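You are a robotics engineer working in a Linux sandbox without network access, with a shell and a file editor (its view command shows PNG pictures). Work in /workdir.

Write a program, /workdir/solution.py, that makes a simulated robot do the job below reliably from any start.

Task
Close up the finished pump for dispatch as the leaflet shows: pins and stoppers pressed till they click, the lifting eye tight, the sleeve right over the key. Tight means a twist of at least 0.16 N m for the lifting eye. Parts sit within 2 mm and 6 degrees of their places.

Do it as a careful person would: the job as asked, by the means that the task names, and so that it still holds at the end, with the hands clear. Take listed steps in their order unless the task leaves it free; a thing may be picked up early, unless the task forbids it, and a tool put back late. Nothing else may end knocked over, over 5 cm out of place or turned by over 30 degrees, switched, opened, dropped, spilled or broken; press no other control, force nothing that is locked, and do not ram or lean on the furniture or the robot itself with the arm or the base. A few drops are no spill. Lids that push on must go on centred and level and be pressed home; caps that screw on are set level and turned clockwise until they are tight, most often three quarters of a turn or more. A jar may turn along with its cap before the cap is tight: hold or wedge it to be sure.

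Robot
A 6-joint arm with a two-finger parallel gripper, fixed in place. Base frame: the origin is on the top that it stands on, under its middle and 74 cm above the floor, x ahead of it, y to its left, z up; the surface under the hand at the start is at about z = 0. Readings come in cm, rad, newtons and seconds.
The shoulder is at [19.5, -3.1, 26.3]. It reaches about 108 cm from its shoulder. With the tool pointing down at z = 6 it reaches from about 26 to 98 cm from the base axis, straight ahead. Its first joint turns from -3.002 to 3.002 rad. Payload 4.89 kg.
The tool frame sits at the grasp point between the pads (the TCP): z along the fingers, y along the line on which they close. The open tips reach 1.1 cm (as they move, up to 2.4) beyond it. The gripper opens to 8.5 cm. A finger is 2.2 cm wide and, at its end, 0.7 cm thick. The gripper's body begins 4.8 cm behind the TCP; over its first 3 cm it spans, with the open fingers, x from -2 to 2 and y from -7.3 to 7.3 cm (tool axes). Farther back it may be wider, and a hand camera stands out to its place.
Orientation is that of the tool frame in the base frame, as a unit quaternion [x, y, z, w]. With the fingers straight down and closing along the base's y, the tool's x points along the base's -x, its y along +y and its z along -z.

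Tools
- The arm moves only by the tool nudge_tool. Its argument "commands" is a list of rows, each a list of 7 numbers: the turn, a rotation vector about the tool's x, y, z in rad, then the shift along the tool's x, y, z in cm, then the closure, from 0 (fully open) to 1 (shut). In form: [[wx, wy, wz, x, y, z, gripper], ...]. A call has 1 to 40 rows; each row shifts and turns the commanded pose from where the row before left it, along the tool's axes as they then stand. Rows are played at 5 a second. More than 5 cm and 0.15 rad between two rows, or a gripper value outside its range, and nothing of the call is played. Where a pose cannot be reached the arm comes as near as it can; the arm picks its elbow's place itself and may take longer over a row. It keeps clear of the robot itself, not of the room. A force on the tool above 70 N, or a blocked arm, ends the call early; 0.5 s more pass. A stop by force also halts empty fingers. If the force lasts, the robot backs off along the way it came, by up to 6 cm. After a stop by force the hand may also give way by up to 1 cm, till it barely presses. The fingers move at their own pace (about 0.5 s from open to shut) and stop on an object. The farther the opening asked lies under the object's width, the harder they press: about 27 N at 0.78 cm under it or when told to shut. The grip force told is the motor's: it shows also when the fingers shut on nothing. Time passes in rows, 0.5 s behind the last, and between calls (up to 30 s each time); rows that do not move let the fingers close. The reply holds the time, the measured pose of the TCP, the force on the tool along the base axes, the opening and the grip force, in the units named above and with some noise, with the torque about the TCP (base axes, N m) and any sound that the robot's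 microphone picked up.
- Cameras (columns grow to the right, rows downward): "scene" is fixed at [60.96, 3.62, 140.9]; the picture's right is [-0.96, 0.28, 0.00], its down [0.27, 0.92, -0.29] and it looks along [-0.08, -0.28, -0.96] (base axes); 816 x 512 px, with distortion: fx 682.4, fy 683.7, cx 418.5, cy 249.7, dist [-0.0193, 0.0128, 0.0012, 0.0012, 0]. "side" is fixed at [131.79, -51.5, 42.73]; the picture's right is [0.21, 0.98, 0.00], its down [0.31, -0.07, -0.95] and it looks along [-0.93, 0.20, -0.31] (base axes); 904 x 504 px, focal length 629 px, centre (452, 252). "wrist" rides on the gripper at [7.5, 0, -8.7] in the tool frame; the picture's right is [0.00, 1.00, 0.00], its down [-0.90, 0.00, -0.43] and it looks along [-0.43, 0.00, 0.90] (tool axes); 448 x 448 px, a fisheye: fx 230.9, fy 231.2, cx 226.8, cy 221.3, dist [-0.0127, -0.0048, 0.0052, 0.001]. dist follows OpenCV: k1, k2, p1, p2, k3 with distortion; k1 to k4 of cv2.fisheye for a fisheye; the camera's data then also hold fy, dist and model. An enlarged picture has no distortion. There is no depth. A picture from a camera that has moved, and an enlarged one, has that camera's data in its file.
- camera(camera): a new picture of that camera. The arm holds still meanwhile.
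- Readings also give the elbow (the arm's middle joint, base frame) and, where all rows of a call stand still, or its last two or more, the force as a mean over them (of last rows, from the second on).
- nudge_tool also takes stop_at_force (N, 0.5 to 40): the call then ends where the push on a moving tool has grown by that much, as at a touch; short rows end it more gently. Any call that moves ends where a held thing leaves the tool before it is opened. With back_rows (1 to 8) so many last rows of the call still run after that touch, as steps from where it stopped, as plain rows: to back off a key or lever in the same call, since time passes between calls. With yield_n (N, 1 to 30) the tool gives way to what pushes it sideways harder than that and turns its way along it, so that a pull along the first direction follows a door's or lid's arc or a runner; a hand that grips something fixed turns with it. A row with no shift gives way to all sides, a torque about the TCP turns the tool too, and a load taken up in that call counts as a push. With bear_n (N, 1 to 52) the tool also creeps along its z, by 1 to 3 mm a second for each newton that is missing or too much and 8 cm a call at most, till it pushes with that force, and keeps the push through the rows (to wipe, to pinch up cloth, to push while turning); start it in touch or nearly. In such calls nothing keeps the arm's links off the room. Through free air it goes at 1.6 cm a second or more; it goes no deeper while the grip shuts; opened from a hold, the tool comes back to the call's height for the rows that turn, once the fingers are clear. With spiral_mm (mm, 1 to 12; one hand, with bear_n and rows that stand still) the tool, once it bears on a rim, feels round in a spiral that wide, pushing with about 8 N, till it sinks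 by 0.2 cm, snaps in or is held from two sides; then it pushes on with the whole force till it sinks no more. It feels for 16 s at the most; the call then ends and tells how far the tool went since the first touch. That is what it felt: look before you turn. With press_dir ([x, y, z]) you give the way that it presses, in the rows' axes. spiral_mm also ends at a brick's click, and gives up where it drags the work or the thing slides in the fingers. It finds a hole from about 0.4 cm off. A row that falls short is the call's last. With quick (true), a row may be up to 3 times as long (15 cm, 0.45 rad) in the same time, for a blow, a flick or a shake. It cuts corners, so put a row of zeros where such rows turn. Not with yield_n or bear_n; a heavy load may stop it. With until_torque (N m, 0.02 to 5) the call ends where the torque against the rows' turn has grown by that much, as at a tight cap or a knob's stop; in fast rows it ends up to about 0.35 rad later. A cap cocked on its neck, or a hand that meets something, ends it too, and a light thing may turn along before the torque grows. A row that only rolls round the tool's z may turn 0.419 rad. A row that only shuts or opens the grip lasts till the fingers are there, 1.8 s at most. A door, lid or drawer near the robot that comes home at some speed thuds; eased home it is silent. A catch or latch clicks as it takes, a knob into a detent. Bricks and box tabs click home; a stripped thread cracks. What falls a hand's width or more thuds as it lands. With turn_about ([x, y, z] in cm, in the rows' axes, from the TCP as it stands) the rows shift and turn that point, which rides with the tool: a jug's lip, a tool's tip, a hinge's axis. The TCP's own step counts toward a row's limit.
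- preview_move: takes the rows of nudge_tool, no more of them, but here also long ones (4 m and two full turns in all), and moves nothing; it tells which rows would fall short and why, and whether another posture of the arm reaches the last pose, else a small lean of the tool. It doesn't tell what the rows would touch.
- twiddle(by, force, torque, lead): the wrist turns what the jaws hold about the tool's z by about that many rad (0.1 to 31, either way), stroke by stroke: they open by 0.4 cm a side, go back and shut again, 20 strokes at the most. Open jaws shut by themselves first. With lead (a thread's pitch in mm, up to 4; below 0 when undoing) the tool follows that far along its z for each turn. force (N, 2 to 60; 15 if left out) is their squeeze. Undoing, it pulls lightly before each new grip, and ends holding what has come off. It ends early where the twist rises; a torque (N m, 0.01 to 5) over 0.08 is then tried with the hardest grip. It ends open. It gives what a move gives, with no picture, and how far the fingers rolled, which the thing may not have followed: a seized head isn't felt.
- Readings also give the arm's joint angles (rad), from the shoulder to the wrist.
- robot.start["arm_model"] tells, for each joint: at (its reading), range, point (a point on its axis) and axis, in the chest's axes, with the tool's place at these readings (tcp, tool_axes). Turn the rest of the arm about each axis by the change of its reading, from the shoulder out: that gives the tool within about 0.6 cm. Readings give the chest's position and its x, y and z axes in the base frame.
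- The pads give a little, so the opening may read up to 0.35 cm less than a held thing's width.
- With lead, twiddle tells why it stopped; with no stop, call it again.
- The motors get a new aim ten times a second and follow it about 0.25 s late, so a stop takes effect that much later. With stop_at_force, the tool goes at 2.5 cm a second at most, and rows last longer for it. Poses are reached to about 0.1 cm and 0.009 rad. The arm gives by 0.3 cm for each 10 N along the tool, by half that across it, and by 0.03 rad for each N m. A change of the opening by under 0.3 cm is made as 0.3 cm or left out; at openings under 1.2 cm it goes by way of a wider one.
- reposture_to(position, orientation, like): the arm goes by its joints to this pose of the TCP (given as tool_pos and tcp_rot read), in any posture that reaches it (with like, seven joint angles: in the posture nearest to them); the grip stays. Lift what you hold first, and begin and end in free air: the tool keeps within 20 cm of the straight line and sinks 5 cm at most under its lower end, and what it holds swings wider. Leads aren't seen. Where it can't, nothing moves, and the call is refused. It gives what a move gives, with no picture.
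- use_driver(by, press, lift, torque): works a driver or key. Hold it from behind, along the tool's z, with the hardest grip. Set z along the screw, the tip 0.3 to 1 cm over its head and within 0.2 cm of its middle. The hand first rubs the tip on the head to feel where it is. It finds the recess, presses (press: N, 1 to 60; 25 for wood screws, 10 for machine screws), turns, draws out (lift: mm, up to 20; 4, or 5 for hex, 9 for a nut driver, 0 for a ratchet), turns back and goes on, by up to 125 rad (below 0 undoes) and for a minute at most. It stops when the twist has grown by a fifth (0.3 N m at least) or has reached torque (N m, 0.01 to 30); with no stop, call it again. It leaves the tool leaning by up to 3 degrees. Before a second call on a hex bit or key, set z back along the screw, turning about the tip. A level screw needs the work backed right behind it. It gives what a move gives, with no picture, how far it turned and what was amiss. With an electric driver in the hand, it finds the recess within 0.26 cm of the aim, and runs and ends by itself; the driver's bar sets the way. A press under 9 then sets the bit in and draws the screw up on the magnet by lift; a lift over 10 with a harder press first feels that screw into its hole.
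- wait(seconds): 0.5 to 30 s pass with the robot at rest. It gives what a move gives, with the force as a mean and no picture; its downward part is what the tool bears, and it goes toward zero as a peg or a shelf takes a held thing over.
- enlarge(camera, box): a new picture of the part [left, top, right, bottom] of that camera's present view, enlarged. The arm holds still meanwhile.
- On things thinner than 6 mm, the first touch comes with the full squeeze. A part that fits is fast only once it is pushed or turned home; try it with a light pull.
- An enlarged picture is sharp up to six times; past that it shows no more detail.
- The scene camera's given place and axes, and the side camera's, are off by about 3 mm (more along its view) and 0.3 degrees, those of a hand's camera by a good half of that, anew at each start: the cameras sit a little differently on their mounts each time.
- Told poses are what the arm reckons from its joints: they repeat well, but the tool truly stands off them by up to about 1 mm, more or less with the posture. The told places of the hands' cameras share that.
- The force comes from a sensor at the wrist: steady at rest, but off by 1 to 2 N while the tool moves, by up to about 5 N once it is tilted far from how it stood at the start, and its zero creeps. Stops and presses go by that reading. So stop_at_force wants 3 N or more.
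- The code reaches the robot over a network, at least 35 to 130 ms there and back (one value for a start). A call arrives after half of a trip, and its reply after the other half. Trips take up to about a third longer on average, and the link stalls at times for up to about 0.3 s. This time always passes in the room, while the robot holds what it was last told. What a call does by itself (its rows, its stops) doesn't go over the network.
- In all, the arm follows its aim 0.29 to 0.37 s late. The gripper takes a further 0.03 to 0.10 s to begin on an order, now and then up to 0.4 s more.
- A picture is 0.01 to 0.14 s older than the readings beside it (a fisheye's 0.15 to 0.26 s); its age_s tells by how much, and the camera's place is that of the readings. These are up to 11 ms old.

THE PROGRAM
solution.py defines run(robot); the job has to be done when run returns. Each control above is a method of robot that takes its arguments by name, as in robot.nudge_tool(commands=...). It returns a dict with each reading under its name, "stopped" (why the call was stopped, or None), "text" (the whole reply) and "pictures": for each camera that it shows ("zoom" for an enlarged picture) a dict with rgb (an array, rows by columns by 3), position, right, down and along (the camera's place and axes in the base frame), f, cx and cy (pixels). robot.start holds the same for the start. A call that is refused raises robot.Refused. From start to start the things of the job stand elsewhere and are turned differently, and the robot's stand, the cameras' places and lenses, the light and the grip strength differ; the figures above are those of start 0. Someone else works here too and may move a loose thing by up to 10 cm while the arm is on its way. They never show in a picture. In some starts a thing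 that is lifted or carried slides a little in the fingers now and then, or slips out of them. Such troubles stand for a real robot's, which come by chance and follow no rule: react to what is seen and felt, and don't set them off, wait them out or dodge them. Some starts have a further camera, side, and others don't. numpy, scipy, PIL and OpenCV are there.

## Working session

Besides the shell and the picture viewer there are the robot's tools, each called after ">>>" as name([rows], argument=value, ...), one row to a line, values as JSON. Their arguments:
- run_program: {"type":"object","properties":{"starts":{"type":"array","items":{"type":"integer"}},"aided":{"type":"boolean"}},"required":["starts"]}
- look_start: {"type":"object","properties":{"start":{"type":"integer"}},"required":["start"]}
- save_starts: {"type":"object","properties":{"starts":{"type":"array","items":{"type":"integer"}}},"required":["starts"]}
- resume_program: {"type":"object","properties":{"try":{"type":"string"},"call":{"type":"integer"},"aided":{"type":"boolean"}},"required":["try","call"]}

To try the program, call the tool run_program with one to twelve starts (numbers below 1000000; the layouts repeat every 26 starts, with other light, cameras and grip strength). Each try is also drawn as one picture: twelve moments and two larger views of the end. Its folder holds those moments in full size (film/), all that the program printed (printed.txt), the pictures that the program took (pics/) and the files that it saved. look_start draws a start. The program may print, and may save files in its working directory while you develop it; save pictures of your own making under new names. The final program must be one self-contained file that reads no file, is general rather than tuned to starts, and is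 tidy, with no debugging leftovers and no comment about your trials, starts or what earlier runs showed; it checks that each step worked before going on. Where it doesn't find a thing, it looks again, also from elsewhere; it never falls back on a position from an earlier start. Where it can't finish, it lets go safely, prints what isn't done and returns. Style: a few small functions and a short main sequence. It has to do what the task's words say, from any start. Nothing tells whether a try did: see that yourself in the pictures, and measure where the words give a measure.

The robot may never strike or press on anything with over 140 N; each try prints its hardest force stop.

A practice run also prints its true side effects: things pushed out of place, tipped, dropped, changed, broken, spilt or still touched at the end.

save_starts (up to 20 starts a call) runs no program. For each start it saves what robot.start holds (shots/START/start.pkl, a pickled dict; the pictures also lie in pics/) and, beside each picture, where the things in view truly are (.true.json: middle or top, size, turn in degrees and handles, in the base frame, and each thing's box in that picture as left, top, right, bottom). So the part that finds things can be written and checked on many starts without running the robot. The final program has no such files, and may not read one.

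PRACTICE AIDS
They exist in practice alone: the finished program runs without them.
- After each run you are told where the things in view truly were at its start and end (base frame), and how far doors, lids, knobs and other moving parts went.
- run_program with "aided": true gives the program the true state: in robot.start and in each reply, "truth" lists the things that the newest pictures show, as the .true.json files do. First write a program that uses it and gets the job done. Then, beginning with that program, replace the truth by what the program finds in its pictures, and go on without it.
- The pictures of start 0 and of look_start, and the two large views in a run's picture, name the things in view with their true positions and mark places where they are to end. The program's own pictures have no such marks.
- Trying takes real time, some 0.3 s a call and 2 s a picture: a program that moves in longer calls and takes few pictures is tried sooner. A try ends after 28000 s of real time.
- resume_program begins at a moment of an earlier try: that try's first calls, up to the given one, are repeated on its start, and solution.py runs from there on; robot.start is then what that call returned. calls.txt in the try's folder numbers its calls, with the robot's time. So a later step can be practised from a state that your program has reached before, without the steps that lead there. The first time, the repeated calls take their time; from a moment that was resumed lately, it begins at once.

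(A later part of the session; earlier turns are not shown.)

```bash
cd /workdir; cat src/c_vision.py src/d_body.py
```

```text
# ---------------------------------------------------------------- fitting outlines to pictures

def blurred(numbers, blur):
    real, imag = (cv2.GaussianBlur(np.float32(p), (0, 0), blur) for p in (numbers.real, numbers.imag))
    return real + 1j * imag


class Picture:
    """An undistorted picture and its camera's pose (x to the right, y down, z ahead)."""

    def __init__(self, shot, camera_pose, screens=()):
        self.pose, self.focal, self.middle = camera_pose, shot['f'], np.array([shot['cx'], shot['cy']])
        self.rgb = shot['rgb'].astype(np.float32)
        self.smooth, self.size = cv2.GaussianBlur(self.rgb, (0, 0), 0.8), np.array(self.rgb.shape[1::-1])
        self.screens = list(screens)                  # parts of the robot that hide things
        self.fields = {}

    @property
    def eye(self):
        return self.pose[:3, 3]

    def project(self, points):
        local = (points - self.eye) @ self.pose[:3, :3]
        return self.middle + self.focal * local[..., :2] / local[..., 2:].clip(1e-3)

    def shows(self, points, border=3):
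        pixels = self.project(points)
        return ((pixels > border) & (pixels < self.size - border)).all(-1)

    def place_of(self, pixels, height):
        """The points at this height that these pixels show."""
        rays = np.c_[(pixels - self.middle) / self.focal, np.ones(len(pixels))] @ self.pose[:3, :3].T
        return self.eye + rays * (height - self.eye[2]) / rays[:, 2:].clip(None, -1e-3)

    def pixels_per_cm(self, place):
        return self.focal / max((place - self.eye) @ self.pose[:3, 2], 1)

    def blueness(self, points):
        column, row = self.project(points).clip(0, self.size - 1).astype(int).T
        red, _, blue = np.log(self.smooth[row, column] + 10).T
        return np.median(blue - red)

    def hidden(self, points, things):
        """Which points lie behind the things or behind the robot's own parts."""
        steps = np.r_[0.1 * 1.45 ** np.arange(8), np.arange(2, 24, 0.7)]
        rays = points[:, None] + unit(self.eye - points)[:, None] * steps[:, None]
        return distances([*things, *self.screens], rays, 0).min(1) < -0.02

    def edge_field(self, blur):
        """For each pixel the edge's direction as a doubled angle, near length 1 where it is clear."""
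        blur = 0.8 * 1.2 ** max(0, round(math.log(blur / 0.8, 1.2)))
        if blur not in self.fields:
            smooth = cv2.GaussianBlur(np.log(self.rgb + 20), (0, 0), blur)
            slope = cv2.Sobel(smooth, -1, 1, 0) + 1j * cv2.Sobel(smooth, -1, 0, 1)
            doubled = blurred((slope ** 2).sum(2), 0.6 * blur) * (blur / 8) ** 2
            faint = max(0.012 ** 2, 4 * np.median(abs(doubled[::4, ::4])))
            self.fields[blur] = np.pad((doubled / (abs(doubled) + faint))[1:-1, 1:-1], 1)
        return self.fields[blur]


def outline(things, picture, screens=(), most=1000):
    """The visible bits of the things' outlines, each as two points close together."""
    bits = []
    for thing in things:
        marks = thing.shape.marks[::1 + len(thing.shape.marks) // most]
        points, along = apply(thing.pose, marks[:, :3]), marks[:, 3:6] @ thing.pose[:3, :3].T
        points += marks[:, 6:] * unit(np.cross(along, picture.eye - points))
        bits.append(np.stack([points - 0.01 * along, points + 0.01 * along], 1))
    bits = np.concatenate(bits)
    return bits[~picture.hidden(bits.mean(1), [*things, *screens])]


def shown(bits, picture):
    return bits[picture.shows(bits[:, 0])]


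def normals_of(pixel_pairs):
    """Each bit's normal in the picture, and how much it counts, foreshortened as it is."""
    along = pixel_pairs[:, 1] - pixel_pairs[:, 0]
    lengths = norm(along, axis=1)
    return unit(along[:, ::-1] * (-1, 1)), lengths / lengths.max(initial=1e-9)


def agreement(bits, picture, edges, offsets=np.zeros((1, 3))):
    """How well the outline, moved by each offset, follows the edges, taking its weakest direction."""
    normals, weights = normals_of(picture.project(bits))
    pixels = picture.project(bits[:, 0] + offsets[:, None]).clip(0, picture.size - 1).astype(int)
    follows = (edges[pixels[..., 1], pixels[..., 0]] * (normals @ (1, -1j)) ** 2).real
    shares = weights[:, None] * (0.05 + (normals @ spins(12)[:6, :2, 0].T) ** 2)
    return (follows @ shares / (shares.sum(0) + 1)).min(1)


def placed(thing, picture, offsets, blur, screens=()):
    """The thing, moved by the offset with which it follows the picture's edges best: (match, thing)."""
    edges = picture.edge_field(blur * picture.pixels_per_cm(thing.centre))
    scores = agreement(outline([thing], picture, screens, 200), picture, edges, offsets)
    return scores.max(), thing.at(pose(offsets[scores.argmax()]) @ thing.pose)


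def surest(sightings):
    return max(sightings, key=lambda sighting: sighting[0])


def search(guesses, picture, offsets, blur, screens=()):
    """Of these alike things, each moved by any of the offsets, the one that fits best."""
    return surest(placed(guess, picture, offsets, blur, screens) for guess in guesses)[1]


def nearest_edges(picture, pixel_pairs, reach):
    """For each bit of outline the clearest edge within reach pixels: place, normal and weight."""
    middles, (normals, weights) = pixel_pairs.mean(1), normals_of(pixel_pairs)
    steps = np.arange(-reach - 1, reach + 1.01, 0.5)
    path = (middles[:, None] + steps[:, None] * normals[:, None] - 0.5).astype(np.float32)
    colours = cv2.remap(picture.smooth, path, None, cv2.INTER_LINEAR, borderMode=cv2.BORDER_REPLICATE)
    slope = norm(colours[:, 2:] - colours[:, :-2], axis=2)
    left, here, right, steps = slope[:, :-2], slope[:, 1:-1], slope[:, 2:], steps[2:-2]
    peaks = (here >= left) * (here >= right) * here
    best = np.arange(len(peaks)), (peaks * np.exp(-0.7 * (steps / reach) ** 2)).argmax(1)
    between = (left - right)[best] / (2 * (left - 2 * here + right)[best] - 1e-6)
    offsets = steps[best[1]] + 0.5 * between.clip(-1, 1)
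    return middles + offsets[:, None] * normals, normals, weights * ((peaks[best] - 2) / 8).clip(0, 1)


def align(things, pictures, pivot, slack, reach, screens=()):
    """The motion that fits the things, as one body, to the pictures, from up to reach away.

    slack holds the likely errors: shift and turn in the pivot's axes.
    """
    basis = np.diag(slack)[np.array(slack) > 0]
    views = [(p, shown(outline(things, p, screens), p)) for p in pictures]
    views = [(p, bits) for p, bits in views if len(bits) > 5]

    def motion(amounts):
        return pivot @ pose(*np.split(amounts @ basis, 2)) @ inv(pivot)

    def drawn(amounts):
        return [picture.project(apply(motion(amounts), bits)) for picture, bits in views]

    amounts = np.zeros(len(basis))
    first = reach * pictures[0].pixels_per_cm(pivot[:3, 3])
    for pixels in np.geomspace(max(first, 2), 2, 6) if views else ():
        found = [nearest_edges(p, pairs, pixels) for (p, _), pairs in zip(views, drawn(amounts))]
        places, normals, weights = map(np.concatenate, zip(*found))
        weights *= min(1, 12 * len(views) / (weights.sum() + 1e-9))        # their errors go together
        trials = amounts + np.vstack([0 * amounts, 0.01 * np.eye(len(basis))])
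        misses = np.array([((np.concatenate(drawn(t)).mean(1) - places) * normals).sum(1) for t in trials])
        slopes, change = (misses[1:] - misses[0]) / 0.01, 0 * amounts
        for sharpness in range(2, 10):
            left = (misses[0] + change @ slopes) / max(0.7, pixels / sharpness)
            weighted = slopes * weights / (1 + left ** 2) ** 2
            change = -np.linalg.solve(weighted @ slopes.T + np.eye(len(basis)),
                                      weighted @ misses[0] + amounts)
        amounts = amounts + change
    return motion(amounts)


def match(thing, picture, screens=()):
    """How surely the picture shows the thing just where it is taken to be: 0 to 1."""
    blur = 0.4 * thing.shape.grain * picture.pixels_per_cm(thing.centre)
    bits, unscreened = (shown(outline([thing], picture, hiding), picture) for hiding in (screens, ()))
    seen = min(1, 1.6 * len(bits) / (len(unscreened) + 1))
    return seen * agreement(bits, picture, picture.edge_field(blur))[0]


def refined(thing, picture, pivot, slack, reach, screens=()):
    """The thing, aligned with the picture: (match, thing)."""
    thing = thing.at(align([thing], [picture], pivot, slack, reach, screens) @ thing.pose)
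    return match(thing, picture, screens), thing


def agreed(thing, pictures, slack, reach, screens):
    """The thing, aligned with all the pictures at once: (mean match, thing)."""
    thing = thing.at(align([thing], pictures, pose(thing.centre), slack, reach, screens) @ thing.pose)
    return np.mean([match(thing, picture, screens) for picture in pictures]), thing


def best_of(guesses, picture, reach, screens=()):
    """The best of these guesses, slid and turned on its support to fit the picture: (match, thing)."""
    fits, grain = [], guesses[0].shape.grain
    for blur in (grain, 0.4 * grain):
        thing = search(guesses, picture, grid(reach, 2 * blur), blur, screens)
        slack = [3 * grain, 3 * grain, 0.01, 0, 0, 0.15]
        fits.append(refined(thing, picture, pose(thing.centre), slack, 3 * blur, screens))
        guesses, reach = [fits[0][1]], 4 * grain
        if fits[0][0] < 0.15:
            break
    return surest(fits)


# ---------------------------------------------------------------- where to try an outline

def tinted(hue, spread):
    """A cue for this hue (0 is red, blue a quarter turn on), against the bench's grey."""
    def cue(picture, scale):
        logs = np.log(cv2.blur(picture.rgb, (3, 3)) + 10)
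        red, green, blue = np.moveaxis(logs - np.percentile(logs[::4, ::4], 70, axis=(0, 1)), 2, 0)
        tint = red - green + 1j * (blue - green)
        return (abs(tint) > 0.3) & (abs(np.angle(tint * np.exp(-1j * hue))) < spread)
    return cue


def speck(sign, contrast, level):
    """A cue for what is narrow, and lighter (sign 1) or darker (-1) than the bench round it."""
    def cue(picture, scale):
        logs = np.log(cv2.GaussianBlur(picture.rgb[..., 0], (0, 0), 0.1 * scale) + 10)
        logs = sign * (logs - np.percentile(logs[::4, ::4], 60))
        disc = cv2.getStructuringElement(cv2.MORPH_ELLIPSE, (int(1.2 * scale) * 2 + 1,) * 2)
        return (cv2.morphologyEx(logs, cv2.MORPH_TOPHAT, disc) > contrast) & (logs > level)
    return cue


RED, ORANGE, YELLOW, BLUE = tinted(0, 0.35), tinted(-0.72, 0.3), tinted(-1.4, 0.35), tinted(2, 0.5)
PALE, DARK = speck(1, 0.08, -0.2), speck(-1, 0.25, 0.2)


def detailed(picture, scale):
    """A cue for where edges of several directions lie close together."""
    edges = picture.edge_field(1)
    return 2 * (cv2.GaussianBlur(abs(edges), (0, 0), 4) - abs(blurred(edges, 4)))


def spots(picture, shape, cue, height):
    """Places where the cue suggests a thing of this shape's size, the likeliest first."""
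    scale = picture.pixels_per_cm(picture.place_of(picture.size[None] / 2, height)[0])
    shrink = max(1, shape.radius * scale / 10)
    signs = cv2.resize(np.float32(cue(picture, scale)), None, fx=1 / shrink, fy=1 / shrink,
                       interpolation=cv2.INTER_AREA)
    signs, pixels = cv2.GaussianBlur(signs, (0, 0), 4), []
    while signs.max() > 0.2:
        pixels.append(cv2.minMaxLoc(signs)[3])
        cv2.circle(signs, pixels[-1], 9, 0, -1)
    return picture.place_of((np.reshape(pixels, (-1, 2)) + 0.5) * shrink, height)


# ---------------------------------------------------------------- the robot's body

SHOULDER = np.array([6.0, 0.0, 26.3])
UPPER_ARM, FOREARM, SIDESTEP, WRIST, HAND = 42.5, 39.2, 13.4, 10.0, 24.2
JOINT_RANGE = np.array([[-2.9, -1.6, 0.16, -1.1, 0.35, -3.0], [2.9, 1.9, 2.8, 4.7, 2.79, 3.0]])
BRUSH = 0.35                      # how far a finger may nudge a neighbour aside, if it must
HAND_CAMERA = frame(Y, unit(np.array([-0.43, 0, 0.903])), (7.5, 0, -8.7))
STAND = Thing('stand', Shape(1, plain=[Block(13.75, 17, 0, 6.5, 10, pose((0.75, -4.5, 0))),
                                       rod(11, 0, 10), rod(2.5, 10, 120, at=pose((-10, -16.5, 0)))]),
              pose())


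def links(angles):
    """For rows of joint angles: tool poses, the arm's left, and its elbow, knuckle and wrist."""
    q = angles.T[:, :, None]
    out = np.cos(q[0]) * X + np.sin(q[0]) * Y
    left = np.cross(Z, out)

    def lean(angle):
        return np.sin(angle) * out + np.cos(angle) * Z

    elbow = SHOULDER + UPPER_ARM * lean(q[1])
    knuckle = elbow + FOREARM * lean(q[1] + q[2])
    pitch = q[1] + q[2] - q[3]
    ahead = lean(pitch + PI / 2)
    wrist = knuckle + SIDESTEP * left + WRIST * ahead
    z = np.cos(q[4]) * left - np.sin(q[4]) * lean(pitch)
    x = -np.cos(q[5]) * ahead - np.sin(q[5]) * np.cross(z, ahead)
    tool = np.tile(np.eye(4), (len(z), 1, 1))
    tool[:, :3] = np.stack([x, np.cross(z, x), z, wrist + HAND * z], 2)
    return tool, left, elbow, knuckle, wrist


@np.errstate(invalid='ignore')
def joints(tool):
    """Joint angles for tool poses, in the posture with the elbow up; NaN where out of reach."""
    tool = np.reshape(tool, (-1, 4, 4))
    x, z = tool[:, :3, 0], tool[:, :3, 2]
    wrist = tool[:, :3, 3] - HAND * z - SHOULDER
    base = np.arctan2(wrist[:, 1], wrist[:, 0]) - np.arcsin(SIDESTEP / norm(wrist[:, :2], axis=1))
    out = np.outer(np.cos(base), X) + np.outer(np.sin(base), Y)
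    pitch = np.arctan2(-(z * out).sum(1), -z[:, 2])
    ahead = np.cos(pitch)[:, None] * out - np.outer(np.sin(pitch), Z)
    knuckle = wrist - WRIST * ahead
    far, high = (knuckle * out).sum(1), knuckle[:, 2]
    elbow = np.arccos((far ** 2 + high ** 2 - UPPER_ARM ** 2 - FOREARM ** 2) / (2 * UPPER_ARM * FOREARM))
    shoulder = np.arctan2(far, high) - np.angle(UPPER_ARM + FOREARM * np.exp(1j * elbow))
    sway = np.arccos((z * np.cross(Z, out)).sum(1))
    roll = np.arctan2(-(x * np.cross(z, ahead)).sum(1), -(x * ahead).sum(1))
    return np.column_stack([base, shoulder, elbow, shoulder + elbow - pitch, sway, roll])


def tip_reach(opening):
    """How far the fingertips reach beyond the tool point."""
    return 1.1 + 5.71 * (math.sqrt(1 - (opening / 11.42 - 0.1028) ** 2) - 0.7668)


def hand_balls(opening, held=None):
    """Balls (x, y, z, radius) that cover the hand, and what it holds, in the tool's frame."""
    tip, shut, inner = tip_reach(max(opening - 1, 0)), 1 - opening / 8.5, opening / 2
    knuckle = np.array([6.2 - 0.7 * shut ** 2, 2.35 * shut - 8.75])
    finger = [(x * (0.8 if y > 1 else 1.1), inner + y, tip - back, 0) for x in (-1, -0.33, 0.33, 1)
              for y, back in ((0, 0), (0.7, 0), (1.35, 0.4), (0, 1), (0.6, 0.8), (1.35, 1.3), (0, 2), (1.35, 2.3))]
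    finger += [(x, *yz, 1.0) for x in (-0.6, 0.6)
               for yz in np.linspace((inner + 2.5, tip - 5.1), knuckle, 4)]
    finger += [(x, *yz, 0.9) for x in (-1.2, 1.2)
               for yz in np.linspace((inner + 0.8, tip - 4.4), (1.5, -7.7), 3)]
    finger += [(0, 2, -6.8, 2.2), (-4.2, 0.5, -8.6, 1.9), (-4.2, 0.5, -11, 1.9)]
    body = [(8.2, 0, -9.5, 2.4), (5.5, 0, -11, 2), *((0, 0, -back, 4.4) for back in range(11, 29, 3))]
    load = [(*point, 0.2) for point in apply(held.pose, held.shape.skin)] if held else []
    return np.array([*finger, *(np.array(finger) * (1, -1, 1, 1)), *body, *load])


def fingers(tool, opening):
    """The two fingers as a thing that hides what is behind it."""
    tip = tip_reach(opening)
    blocks = [Block(half_x, thick, 0, tip - 6, tip - back, pose(side * (opening / 2 + thick) * Y))
              for half_x, thick, back in ((1.2, 0.7, -0.05), (2, 1.6, 3.5)) for side in (-1, 1)]
    return Thing('fingers', Shape(1, plain=blocks), tool)


def rod_distances(points, start, end):
    """From points (pose, ball, 3) to one line for each pose."""
    way, offsets = (end - start)[:, None], points - np.reshape(start, (-1, 1, 3))
    share = ((offsets * way).sum(2) / (way ** 2).sum(2)).clip(0, 1)
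    return norm(offsets - share[..., None] * way, axis=2)


def gaps(angles, hand, things):
    """For each row of joint angles, each ball's gap to the things, to the bench and to the arm."""
    tool, left, elbow, knuckle, wrist = links(angles)
    bend, side = knuckle + SIDESTEP * left, 13.8 * left
    outer = np.concatenate([np.linspace(knuckle - left, bend + left, 5, axis=1),
                            np.linspace(bend, wrist, 3, axis=1)[:, 1:]], 1)
    inner = np.concatenate([np.linspace(elbow, knuckle, 9, axis=1)[:, :-1],
                            np.linspace(elbow, SHOULDER + 0 * side, 7, axis=1)[:, :-2] + side[:, None]], 1)
    balls = np.concatenate([apply(tool, hand[:, :3]), outer, inner], 1)
    radii = np.r_[hand[:, 3], [5] * 7, [6] * 13]
    bulky = np.flatnonzero(radii[:-13] > 0.5)
    to_arm = [rod_distances(balls[:, bulky], start, end) - radius for start, end, radius in (
        (SHOULDER - 16 * Z, SHOULDER + 0 * side, 9), (SHOULDER, SHOULDER + 1.09 * side, 9),
        (SHOULDER + side, elbow + side, 7.5))]
    to_forearm = rod_distances(balls[:, bulky], elbow, knuckle) - 6 + 99 * (bulky >= len(hand))
    housings = 1.8 * (np.arange(len(radii)) >= len(hand))
    return (distances(things, balls, 10) - radii - housings, balls[..., 2] - radii,
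            np.min([*to_arm, to_forearm], 0) - radii[bulky])


def crowding(tools, hand, things):
    """For each tool pose, how awkward it is for the arm; infinite where it can't be taken."""
    angles = joints(tools)
    spare = np.minimum(angles - JOINT_RANGE[0], JOINT_RANGE[1] - angles)
    fit = np.flatnonzero((spare > 0).all(1))
    cost = np.full(len(angles), np.inf)
    if len(fit):
        to_things, to_bench, to_arm = gaps(angles[fit], hand, things)
        bulk = np.r_[hand[:, 3].clip(0, 1), np.ones(to_things.shape[1] - len(hand))]
        nearest = np.minimum(to_things, to_bench)
        clear = (nearest > -BRUSH * (bulk == 0)).all(1) & (to_arm.min(1) > 0)
        cost[fit] = np.where(clear, 0, np.inf) + (
            np.exp(-to_things.clip(0) / 0.35) @ bulk ** 0.5 + np.exp(-to_bench.clip(0) / 0.35) @ bulk
            + 20 * (0.08 - nearest.min(1)).clip(0)
            + 3 * np.exp(-to_arm.min(1).clip(0) / 1.5) + np.exp(-spare[fit] / 0.12).sum(1))
    return cost.reshape(np.shape(tools)[:-2])


# ---------------------------------------------------------------- paths

def raised(tool, up, back=0.0):
    return pose(up * Z) @ tool @ pose(-back * Z)


def sweep(start, end):
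    """Joint angles from start to end, about a row of commands apart."""
    tools = links(np.linspace(start, end, 9))[0]
    steps = [max(norm(b[:3, 3] - a[:3, 3]) / 4.4, norm(turn_between(a, b)) / 0.135)
             for a, b in zip(tools, tools[1:])]
    return np.linspace(start, end, math.ceil(8 * max(steps)) + 2)


def stopovers(start, goal):
    """Joint angles through which a path may lead: above and behind its ends, and high up."""
    ends = joints([start, goal])
    between = links(np.linspace(*ends, 5))[0]
    tools = [raised(tool, up, back) for tool in (start, goal)
             for up, back in ((4, 0), (0, 6), (9, 0), (9, 9), (16, 0), (0, 16), (28, 0))]
    tools += [raised(tool, up) for tool in between[1:4] for up in (7, 14, 24)]
    aloft = [(q[0], shoulder, 1.65 - shoulder, 1.65, PI / 2, q[5])
             for q in np.linspace(*ends, 3) for shoulder in (0.0, 0.3)]
    angles = np.vstack([joints(tools), aloft])
    return np.vstack([ends, angles[((angles > JOINT_RANGE[0]) & (angles < JOINT_RANGE[1])).all(1)]])


def clear_order(nodes, hand, things, needed):
    """The shortest chain of joint angles from the first node to the second that keeps these gaps."""
    lengths = 0.1 + norm((nodes[:, None] - nodes) * (1.3, 1.5, 1, 0.6, 0.6, 0.3), axis=2)
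    checked = set()
    while (before := shortest_path(lengths, indices=0, return_predecessors=True)[1])[1] >= 0:
        order = [1]
        while order[0]:
            order.insert(0, before[order[0]])
        unchecked = set(zip(order, order[1:])) - checked
        if not unchecked:
            return nodes[order]
        for a, b in unchecked:
            angles = np.linspace(nodes[a], nodes[b], 2 * len(sweep(nodes[a], nodes[b])))
            if all(gap.min() > least for gap, least in zip(gaps(angles, hand, things), needed)):
                checked.add((a, b))
            else:
                lengths[a, b] = lengths[b, a] = 0
    return None


def route(start, goal, hand, things):
    """Tool poses that lead from start to goal clear of everything."""
    nodes = stopovers(start, goal)
    if np.isnan(nodes).any():
        raise Setback('a place is out of reach')
    spare = np.column_stack([gap.min(1) for gap in gaps(nodes, hand, things)])
    for wanted in ((1.6, 5, 2), (0.6, 1, 0.5)):       # gaps to things, to the bench and to the arm
        needed = np.minimum(wanted, spare[:2].min(0) - 0.15)
        chain = clear_order(nodes[(spare > needed).all(1)], hand, things, needed)
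        if chain is not None:
            return [tool for a, b in zip(chain, chain[1:]) for tool in links(sweep(a, b))[0]]
    raise Setback('there is no clear way')
```

```bash
cd /workdir; cat src/e_arm.py src/f_parts.py src/g_plan.py
```

```text
# ---------------------------------------------------------------- working the robot

GIVE = 0.03                       # how far the arm gives for each newton


class Arm:
    """The robot's controls, with its last readings and the corrections for its cameras."""

    def __init__(self, robot):
        self.robot, self.closure = robot, 0.0
        self.held = self.hold = None                  # a part in the tool's frame, and how it is held
        self.mount_error, self.scene_error, self.clicks = pose(), pose(), 0
        self.note(robot.start)
        self.aim = self.pose                          # the commanded pose

    def note(self, reply):
        self.pose = pose(reply['tool_pos'], Rotation.from_quat(reply['tcp_rot']).as_rotvec())
        self.force, self.torque = np.array(reply.get('mean force', reply['ft_force'])), np.array(reply['torque'])  #DEV
        self.opening, self.squeeze = reply['gripper_width'], reply['gripper_force']
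        self.stopped, self.text = reply.get('stopped'), reply.get('text', '')
        self.clicks += 'snap' in self.text or 'click' in self.text
        for line in self.text.split('\n'):  #DEV
            if line.startswith('heard') and 'snap' not in line or 'left the tool' in line: note('HEARD', line[:90])  #DEV

    def is_holding(self):
        if self.held is None:
            return False
        if not self.hold.soft:
            return abs(self.opening - self.hold.width) < 0.45
        for _ in range(3):                            # a ring's push is faint, and may be missed once
            if self.squeeze > 0.35:
                return True
            self.send([np.zeros(6)])
        return False

    def send(self, rows, **options):
        commands = [[*map(float, row), self.closure] for row in rows]
        self.note(self.robot.nudge_tool(commands=commands, **options))

    def play(self, tools, step=4.6, **options):
        """Goes through these poses; returns whether it got through them all."""
        rows, here = [], frame(self.aim[:3, 0], self.aim[:3, 2], self.pose[:3, 3])
        for tool in tools:
            turn, shift = turn_between(here, tool), tool[:3, 3] - here[:3, 3]
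            count = max(1, math.ceil(max(norm(turn) / 0.145, norm(shift) / step)))
            rows += [[*turn / count, *shift @ (here @ pose(turn=turn * i / count))[:3, :3] / count]
                     for i in range(count)]
            self.aim = here = tool
        for first in range(0, len(rows), 39):
            self.send([*rows[first:first + 39], np.zeros(6)], **options)
            if self.stopped or 'out of reach' in self.text:
                self.aim = self.pose
                return False
        return True

    def move(self, *tools):
        if not self.play(tools):
            raise Setback(f'the arm was stopped: {self.stopped or "out of reach"}')

    def settle(self, tool):
        """Goes to this pose, and corrects once if it is missed."""
        self.move(tool)
        if norm(tool[:3, 3] - self.pose[:3, 3]) > 0.04:
            self.move(tool)

    def travel(self, goal, things):
        self.move(*route(self.pose, goal, hand_balls(self.opening, self.held), things))

    def feel(self, goal, force, step=0.1):
        """Goes straight on until the push has grown by force; returns how far it is from the goal."""
        way = unit(goal[:3, 3] - self.pose[:3, 3])
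        self.play([goal], step, stop_at_force=force)
        return (goal[:3, 3] - self.pose[:3, 3]) @ way

    def bear(self, way, force, rows, **options):
        """Keeps pushing in this direction for so many rows."""
        press_dir = [*map(float, way @ self.pose[:3, :3])]
        self.send(np.zeros((rows, 6)), bear_n=force, press_dir=press_dir, **options)
        self.aim = self.pose

    def grip(self, opening):
        self.closure = float(np.clip(1 - opening / 8.5, 0, 1))
        self.send([np.zeros(6)])

    def enlarge(self, camera, middle, half_height):
        size = np.array(self.robot.start['pictures'][camera]['rgb'].shape[1::-1])
        half = size / 2 * np.clip(2 * half_height / size[1], 1 / 6, 1)
        middle = np.clip(middle, half, size - half)
        box = [*map(float, middle - half), *map(float, middle + half)]
        shot = self.robot.enlarge(camera=camera, box=box)['pictures']['zoom']
        return shot, frame(shot['right'], shot['along'], shot['position'])

    def scene_picture(self, place=np.zeros(3), reach=1000):
        """A picture from the scene camera of what lies within reach of place."""
        lens = self.robot.start['pictures']['scene']
        whole = Picture(lens, self.scene_error @ frame(lens['right'], lens['along'], lens['position']))
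        shot, told = self.enlarge('scene', whole.project(place), reach * whole.pixels_per_cm(place))
        return Picture(shot, self.scene_error @ told)

    def hand_picture(self, place, reach):
        """A picture from the hand's camera of what lies within reach of place."""
        lens = self.robot.start['pictures']['wrist']
        way = apply(inv(self.pose @ HAND_CAMERA), place[None])[0]
        middle = (lens['cx'], lens['cy']) + lens['f'] * unit(way[:2]) * math.acos(unit(way)[2])
        shot, told = self.enlarge('wrist', middle, lens['f'] * min(0.8, math.atan(reach / norm(way))))
        return Picture(shot, told @ self.mount_error, [fingers(self.pose, self.opening)])


# ---------------------------------------------------------------- how the parts lie and are handled

@dataclass(eq=False)
class Hold:
    """A way to take a part: the point between the pads and the lines along which they may close."""
    height: float                 # of that point, on the part's z
    axes: list
    width: float
    bite: float                   # how far the pads reach down past that point
    soft: bool = False
    risk: float = 0.0             # a cost for taking it so
    firm: bool = True             # false if it only serves to bring the part within better reach
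    under: bool = False           # true if the fingers come from the part's underside

    @property
    def wide(self):
        return self.width + (0.5 if self.soft else 0.9)

    @property
    def shut(self):
        return 0.7 * self.width if self.soft else self.width - 0.8

    @property
    def gripped(self):
        """The opening while the part is held."""
        return self.shut if self.soft else self.width


@dataclass
class Kind:
    cue: callable                 # what gives it away in a picture
    sure: float                   # the least match that counts as a sighting
    rests: list                   # turns in which it can lie on the bench, the handiest first
    fold: int = 1                 # how often it looks the same in a turn about its z
    holds: list = ()
    perches: list = ()            # (holder, place) where it may stand ready
    entry: float = 0.0            # how deep it goes into its seat
    caught: float = 0.0           # within this distance from home it has passed the seat's rim
    rim: float = 0.0              # how high the seat's surroundings stand
    short: tuple = (0, 0)         # how far from home it may be let go: least, most
    push: float = 0.0             # the force with which the fingers set it in
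    leans: list = ()              # turns in which it may be let go, to tip over into a handier rest
    tip: float = 180              # degrees by which it can be tipped before its looks repeat


ROUND = 24
UPRIGHT, LYING, UPTURNED = 0 * Y, PI / 2 * Y, PI * Y
ALL_ROUND = list(spins(ROUND)[:, :3, 1])


def slanted(axes, degrees):
    """These axes, raised and lowered toward the part's z."""
    angle = math.radians(degrees)
    return [math.cos(angle) * axis + side * math.sin(angle) * Z for axis in axes for side in (-1, 1)]


def seal_kind(width, perch):
    holds = [Hold(0.25, ALL_ROUND, width, bite, soft=True, risk=risk) for bite, risk in ((0.55, 0), (0.15, 8))]
    return Kind(DARK, 0.7, [UPRIGHT], ROUND, holds, [('rest', (perch, 0, 1.4))],
                entry=0.5, caught=0.5, rim=0.5, short=(0.5, 1.15), tip=90)


def cover_kind(spigot, lean):
    holds = [Hold(1.4, ALL_ROUND, 2, 0.65), Hold(-0.4, [Y, -Y], spigot, 0.3, firm=False, under=True)]
    return Kind(RED, 0.65, [UPRIGHT, math.radians(lean) * Y, UPTURNED], 2, holds,
                entry=0.8, caught=0.3, push=8, leans=[PI / 3 * Y])


KINDS = {
    'rest': Kind(BLUE, 0.5, [UPRIGHT], tip=0),
    'rack': Kind(BLUE, 0.5, [UPRIGHT], tip=0),
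    'large cover': cover_kind(3.4, 139.4),
    'small cover': cover_kind(2, 128.3),
    'sleeve': Kind(ORANGE, 0.55, [LYING, UPRIGHT], 8,
                   [Hold(3.15, ALL_ROUND[::3], 5, 1), Hold(3.15, [Z, -Z], 6.3, 0.5, firm=False)],
                   entry=5.9, caught=0.5, push=8),
    'stopper': Kind(YELLOW, 0.55, [UPRIGHT, LYING, UPTURNED], ROUND, [Hold(0.8, ALL_ROUND, 1.96, 0.55)],
                    entry=0.8, caught=0.62, short=(0, 0.45), push=10, leans=[2 * PI / 3 * Y]),
    'eye': Kind(PALE, 0.42, [math.radians(102) * Y], 2,
                [Hold(3.3, [X, -X], 0.88, 1), Hold(2.2, [Y, -Y], 3.8, 0.6),
                 Hold(2.2, slanted([Y, -Y], 25), 3.8, 0.6, firm=False),
                 Hold(1.4, [Z, -Z, *slanted([Y, -Y], 70)], 5.3, 0.6, firm=False)],
                [('rack', (5.7, 0, 2.2))], entry=1.3, caught=1.15, short=(0.8, 1)),
    'pin': Kind(PALE, 0.42, [LYING], ROUND,
                [Hold(0.65, ALL_ROUND, 1.4, 0.5), Hold(0.9, ALL_ROUND, 1.4, 0.5, risk=1),
                 Hold(0.6, slanted(ALL_ROUND, 22), 1.6, 0.5, risk=1, firm=False),
                 Hold(-0.2, [Z, -Z, *slanted(ALL_ROUND, 70)], 2.85, 0.5, firm=False)],
                [('rack', (*hole, 2.1)) for hole in RACK_HOLES], entry=1.6, caught=0.95, short=(0, 0.85), push=10),
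    'large seal': seal_kind(4.8, -5.2),
    'small seal': seal_kind(3.4, 1.2),
    'key': Kind(DARK, 0.55, [UPRIGHT, PI / 2 * X], 2, [Hold(0.7, [Y, -Y], 1, 0.2), Hold(0.7, [X, -X], 4, 0.3)],
                [('rest', (6.2, 0, 1.4))], entry=0.45, caught=0.2, rim=0.4, short=(0, 0.1), push=10,
                leans=[PI / 6 * X], tip=90),
}


def resting(name, turn):
    """The pose of a part that lies on the bench, turned so, with its middle over the origin."""
    shape, turned = SHAPES[name], pose(turn=turn)
    middle = apply(turned, shape.centre[None])[0]
    return pose((-middle[0], -middle[1], -apply(turned, shape.corners)[:, 2].min())) @ turned


def ways_to_lie(name, turns):
    return [resting(name, turn) @ spin for turn in turns for spin in spins(KINDS[name].fold if turn.any() else 1)]


def attitudes(name, tip):
    """Poses about a thing's middle, tipped by this angle, in ways that are some 15 degrees apart."""
    return [swing @ pose(turn=tip * Y) @ spin @ pose(-SHAPES[name].centre)
            for swing in spins(max(1, round(ROUND * math.sin(tip))))
            for spin in spins(ROUND)[:ROUND // KINDS[name].fold]]


def settled(part):
    """The part as it comes to lie when it is let go on the bench, tipping as little as it can."""
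    lies = spins(72)[:, None] @ np.array(ways_to_lie(part.name, KINDS[part.name].rests))
    lies = lies.reshape(-1, 4, 4)
    return part.at(pose(part.centre * (1, 1, 0)) @ lies[norm((lies - part.pose)[:, :3, :3], axis=(1, 2)).argmin()])


@dataclass(eq=False)
class Seat:
    """Where a part belongs, in the pump's frame, and in how many turns about z it fits there."""
    name: str
    pose: np.ndarray
    fold: int


SEATS = [
    Seat('large seal', pose((LARGE_PORT, 0, TOP - 0.5)), ROUND),
    Seat('small seal', pose((SMALL_PORT, 0, TOP - 0.5)), ROUND),
    Seat('large cover', pose((LARGE_PORT, 0, TOP)), 2),
    Seat('small cover', pose((SMALL_PORT, 0, TOP)), 2),
    *(Seat('pin', pose((*hole, TOP + 0.5)), ROUND) for hole in PIN_HOLES),
    *(Seat('stopper', pose((*hole, TOP - 0.1)), ROUND) for hole in STOPPER_HOLES),
    Seat('eye', pose((BOSS, 0, TOP)), ROUND),
    Seat('key', pose((KEYWAY, 0, 7.3)), 2),
    Seat('sleeve', pose((-9.95, 0, 6.2), -PI / 2 * Y), 8),
]


# ---------------------------------------------------------------- choosing grasps

TILTS = np.radians([0, 15, -15, 30, -30, 38, -38, 45, -45, 53, -53, 60, -60])
LEVEL = 0.22                      # how far from level the fingers may close
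LOOKOUT = 2.0                     # how far before its seat a part is looked at


@dataclass
class Plan:
    """How to take a part, and the pose to bring it to."""
    hold: Hold
    grip: np.ndarray              # the tool in the part's frame
    goal: np.ndarray
    cost: float
    seated: bool                  # false if the part is only laid down for a better grasp


def grasps(part, holds):
    """Every (hold, tool pose) that closes level on the part, with the pads just deep enough."""
    for hold, tilt in itertools.product(holds, TILTS):
        ground = part.pose @ pose(turn=UPTURNED) if hold.under else pose()
        lie = inv(ground) @ part.pose
        point = apply(lie, hold.height * Z[None])[0]
        sin, cos = math.sin(abs(tilt)), math.cos(tilt)
        behind = hold.bite * sin / cos
        before = min(hold.bite * cos / max(sin, 1e-6), 2.2 / cos - behind)
        slopes = abs(np.array(hold.axes) @ part.pose[2, :3])
        for axis in np.array(hold.axes)[slopes < min(LEVEL, slopes.min() + 0.05)]:
            across = unit(lie[:3, :3] @ axis * (1, 1, 0))
            ahead = math.copysign(1, tilt) * np.cross(across, Z)
            z = sin * ahead - cos * Z
            tip = point - hold.bite * Z - (before - behind) / 2 * ahead + 1.1 * (cos * ahead + sin * Z)
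            yield hold, ground @ frame(np.cross(across, z), z, tip - tip_reach(hold.width) * z)


def is_on_pump(part):
    return part.centre[2] > 5


def way_out(part):
    """The shift that takes a part clear of where it lies."""
    on_shaft = part.name == 'sleeve' and is_on_pump(part)
    return pose(part.pose[:3, 2] * (KINDS[part.name].entry + LOOKOUT) if on_shaft else 3.5 * Z)


def hover(tools, share=1.0):
    """Tool poses drawn back and up from a part, without bringing a finger nearer to it."""
    back = share * (3 * tools[..., 2, :3] * (1, 0, 1) - 4 * Z)
    result = tools.copy()
    result[..., :3, 3] = apply(tools, back[..., None, :])[..., 0, :]
    return result


def pad_corners(tool, width):
    return apply(tool, np.array([(x, 0, tip_reach(width)) for x in (-1.1, 1.1)]))


def shortfall(name, hold, grip):
    """How far from home the part stands when the pads come down to its seat's rim."""
    kind = KINDS[name]
    return max(kind.short[0], kind.rim + 0.1 - pad_corners(grip, hold.gripped)[:, 2].min())


def sight_cost(tools, place, things):
    """A cost for each tool pose whose camera can't see the place."""
    eyes = (tools @ HAND_CAMERA)[:, None, :3, 3]
    rays = place + unit(eyes - place) * np.arange(3, 20, 0.8)[:, None]
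    return 3.0 * (distances(things, rays, 1).min(1) < 0.9)


def visit_cost(tools, hold, place, things, more=()):
    """The cost of coming to each tool pose with the fingers open, and of leaving it."""
    hand = hand_balls(hold.wide)
    cost = crowding(tools, hand, things) + 0.8 * np.arccos(-tools[:, 2, 2].clip(-1, 1)) ** 2
    for station in (hover(tools), hover(tools, 0.3), raised(tools, 3), *more):
        open_ = np.isfinite(cost)
        cost[open_] += 0.2 * crowding(station[open_], hand, things)
    return cost + sight_cost(hover(tools), place, things)


def ranked_grasps(part, holds, things, shunned=()):
    """The grasps that can be taken as (cost, hold, grip), the cheapest first."""
    ranked = []
    for hold, group in itertools.groupby(grasps(part, holds), lambda grasp: grasp[0]):
        tools = np.array([tool for _, tool in group])
        costs = visit_cost(tools, hold, part.centre, things, [way_out(part) @ tools]) + hold.risk
        hand = hand_balls(hold.wide)
        costs[(distances([part], apply(tools, hand[:, :3]), 5) < hand[:, 3] - 0.05).any(1)] = np.inf
        if hold.soft:
            costs += 3 * crowding(raised(tools, 0.1), hand_balls(hold.shut), things)
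        for bad, turn in itertools.product(shunned, spins(2)):
            costs += 6 * np.exp(-norm(tools - bad @ turn, axis=(1, 2)) / 0.7)
        ranked += [(cost, hold, inv(part.pose) @ tool) for cost, tool in zip(costs, tools) if cost < np.inf]
    return sorted(ranked, key=lambda grasp: grasp[0])


def best_way_in(name, hold, grip, goals, things):
    """Of the part's alike poses in its seat, the cheapest for this grip: (cost, pose)."""
    kind, short = KINDS[name], shortfall(name, hold, grip)
    if short > kind.short[1] + 1e-6:
        return np.inf, None
    ends, midway, before = (goals @ pose(out * Z) @ grip
                            for out in (short, kind.entry / 2 + 1, kind.entry + LOOKOUT))
    costs = visit_cost(ends, hold, goals[0, :3, 3], things, [midway, before]) + 0.5 * short
    return costs.min(), goals[costs.argmin()]


def direct_plan(part, goals, things, shunned=()):
    """The cheapest way to carry the part straight into its seat, if there is one."""
    best, holds = None, [hold for hold in KINDS[part.name].holds if hold.firm]
    for cost, hold, grip in ranked_grasps(part, holds, things, shunned)[:40]:
        if best and cost >= best.cost - 0.3:
            break
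        more, goal = best_way_in(part.name, hold, grip, goals, things)
        if cost + more < (best.cost if best else np.inf):
            best = Plan(hold, grip, goal, cost + more, True)
    return best


def ways_down(lies, hold, grip, spots, things):
    """Ways to lay a held part on the bench in one of these lies, as (cost, pose), the cheapest first."""
    lies = [lie for lie in lies if abs((lie @ grip)[2, 1]) < LEVEL and (lie @ grip)[2, 2] < -0.45]
    ways = []
    for spot, lie in itertools.product(spots, lies):
        drop = max(0, 0.1 - pad_corners(lie @ grip, hold.gripped)[:, 2].min())
        if drop < 0.7:
            goals = pose(spot) @ spins(12) @ lie
            ways += zip(visit_cost(raised(goals @ grip, drop), hold, spot + Z, things) + 2 * drop, goals)
    return sorted((way for way in ways if way[0] < np.inf), key=lambda way: way[0])


def detour_plan(part, goals, things, spots, shunned=()):
    """A way to lay the part down so that it can go to its seat from there, or at least lies better."""
    kind, makeshift = KINDS[part.name], None
    ranked = ranked_grasps(part, kind.holds, things, shunned)
    for turn in sorted([*kind.rests, *kind.leans], key=lambda turn: norm(turn - kind.rests[0])):
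        lies = ways_to_lie(part.name, [turn])
        options = ((cost, hold, grip, ways_down(lies, hold, grip, spots, things)) for cost, hold, grip in ranked)
        for cost, hold, grip, ways in itertools.islice((option for option in options if option[3]), 12):
            outcomes = [(3 + cost + more, lie, settled(part.at(lie))) for more, lie in ways[:24:2]]
            plans = [Plan(hold, grip, lie, price + onward.cost, False) for price, lie, laid in outcomes
                     if (onward := direct_plan(laid, goals, things))]
            if plans:
                return min(plans, key=lambda plan: plan.cost)
            if makeshift is None:
                price, lie, _ = max(outcomes, key=lambda outcome: len(ranked_grasps(outcome[2], kind.holds, things)))
                makeshift = Plan(hold, grip, lie, 30 + price, False)
    return makeshift
```

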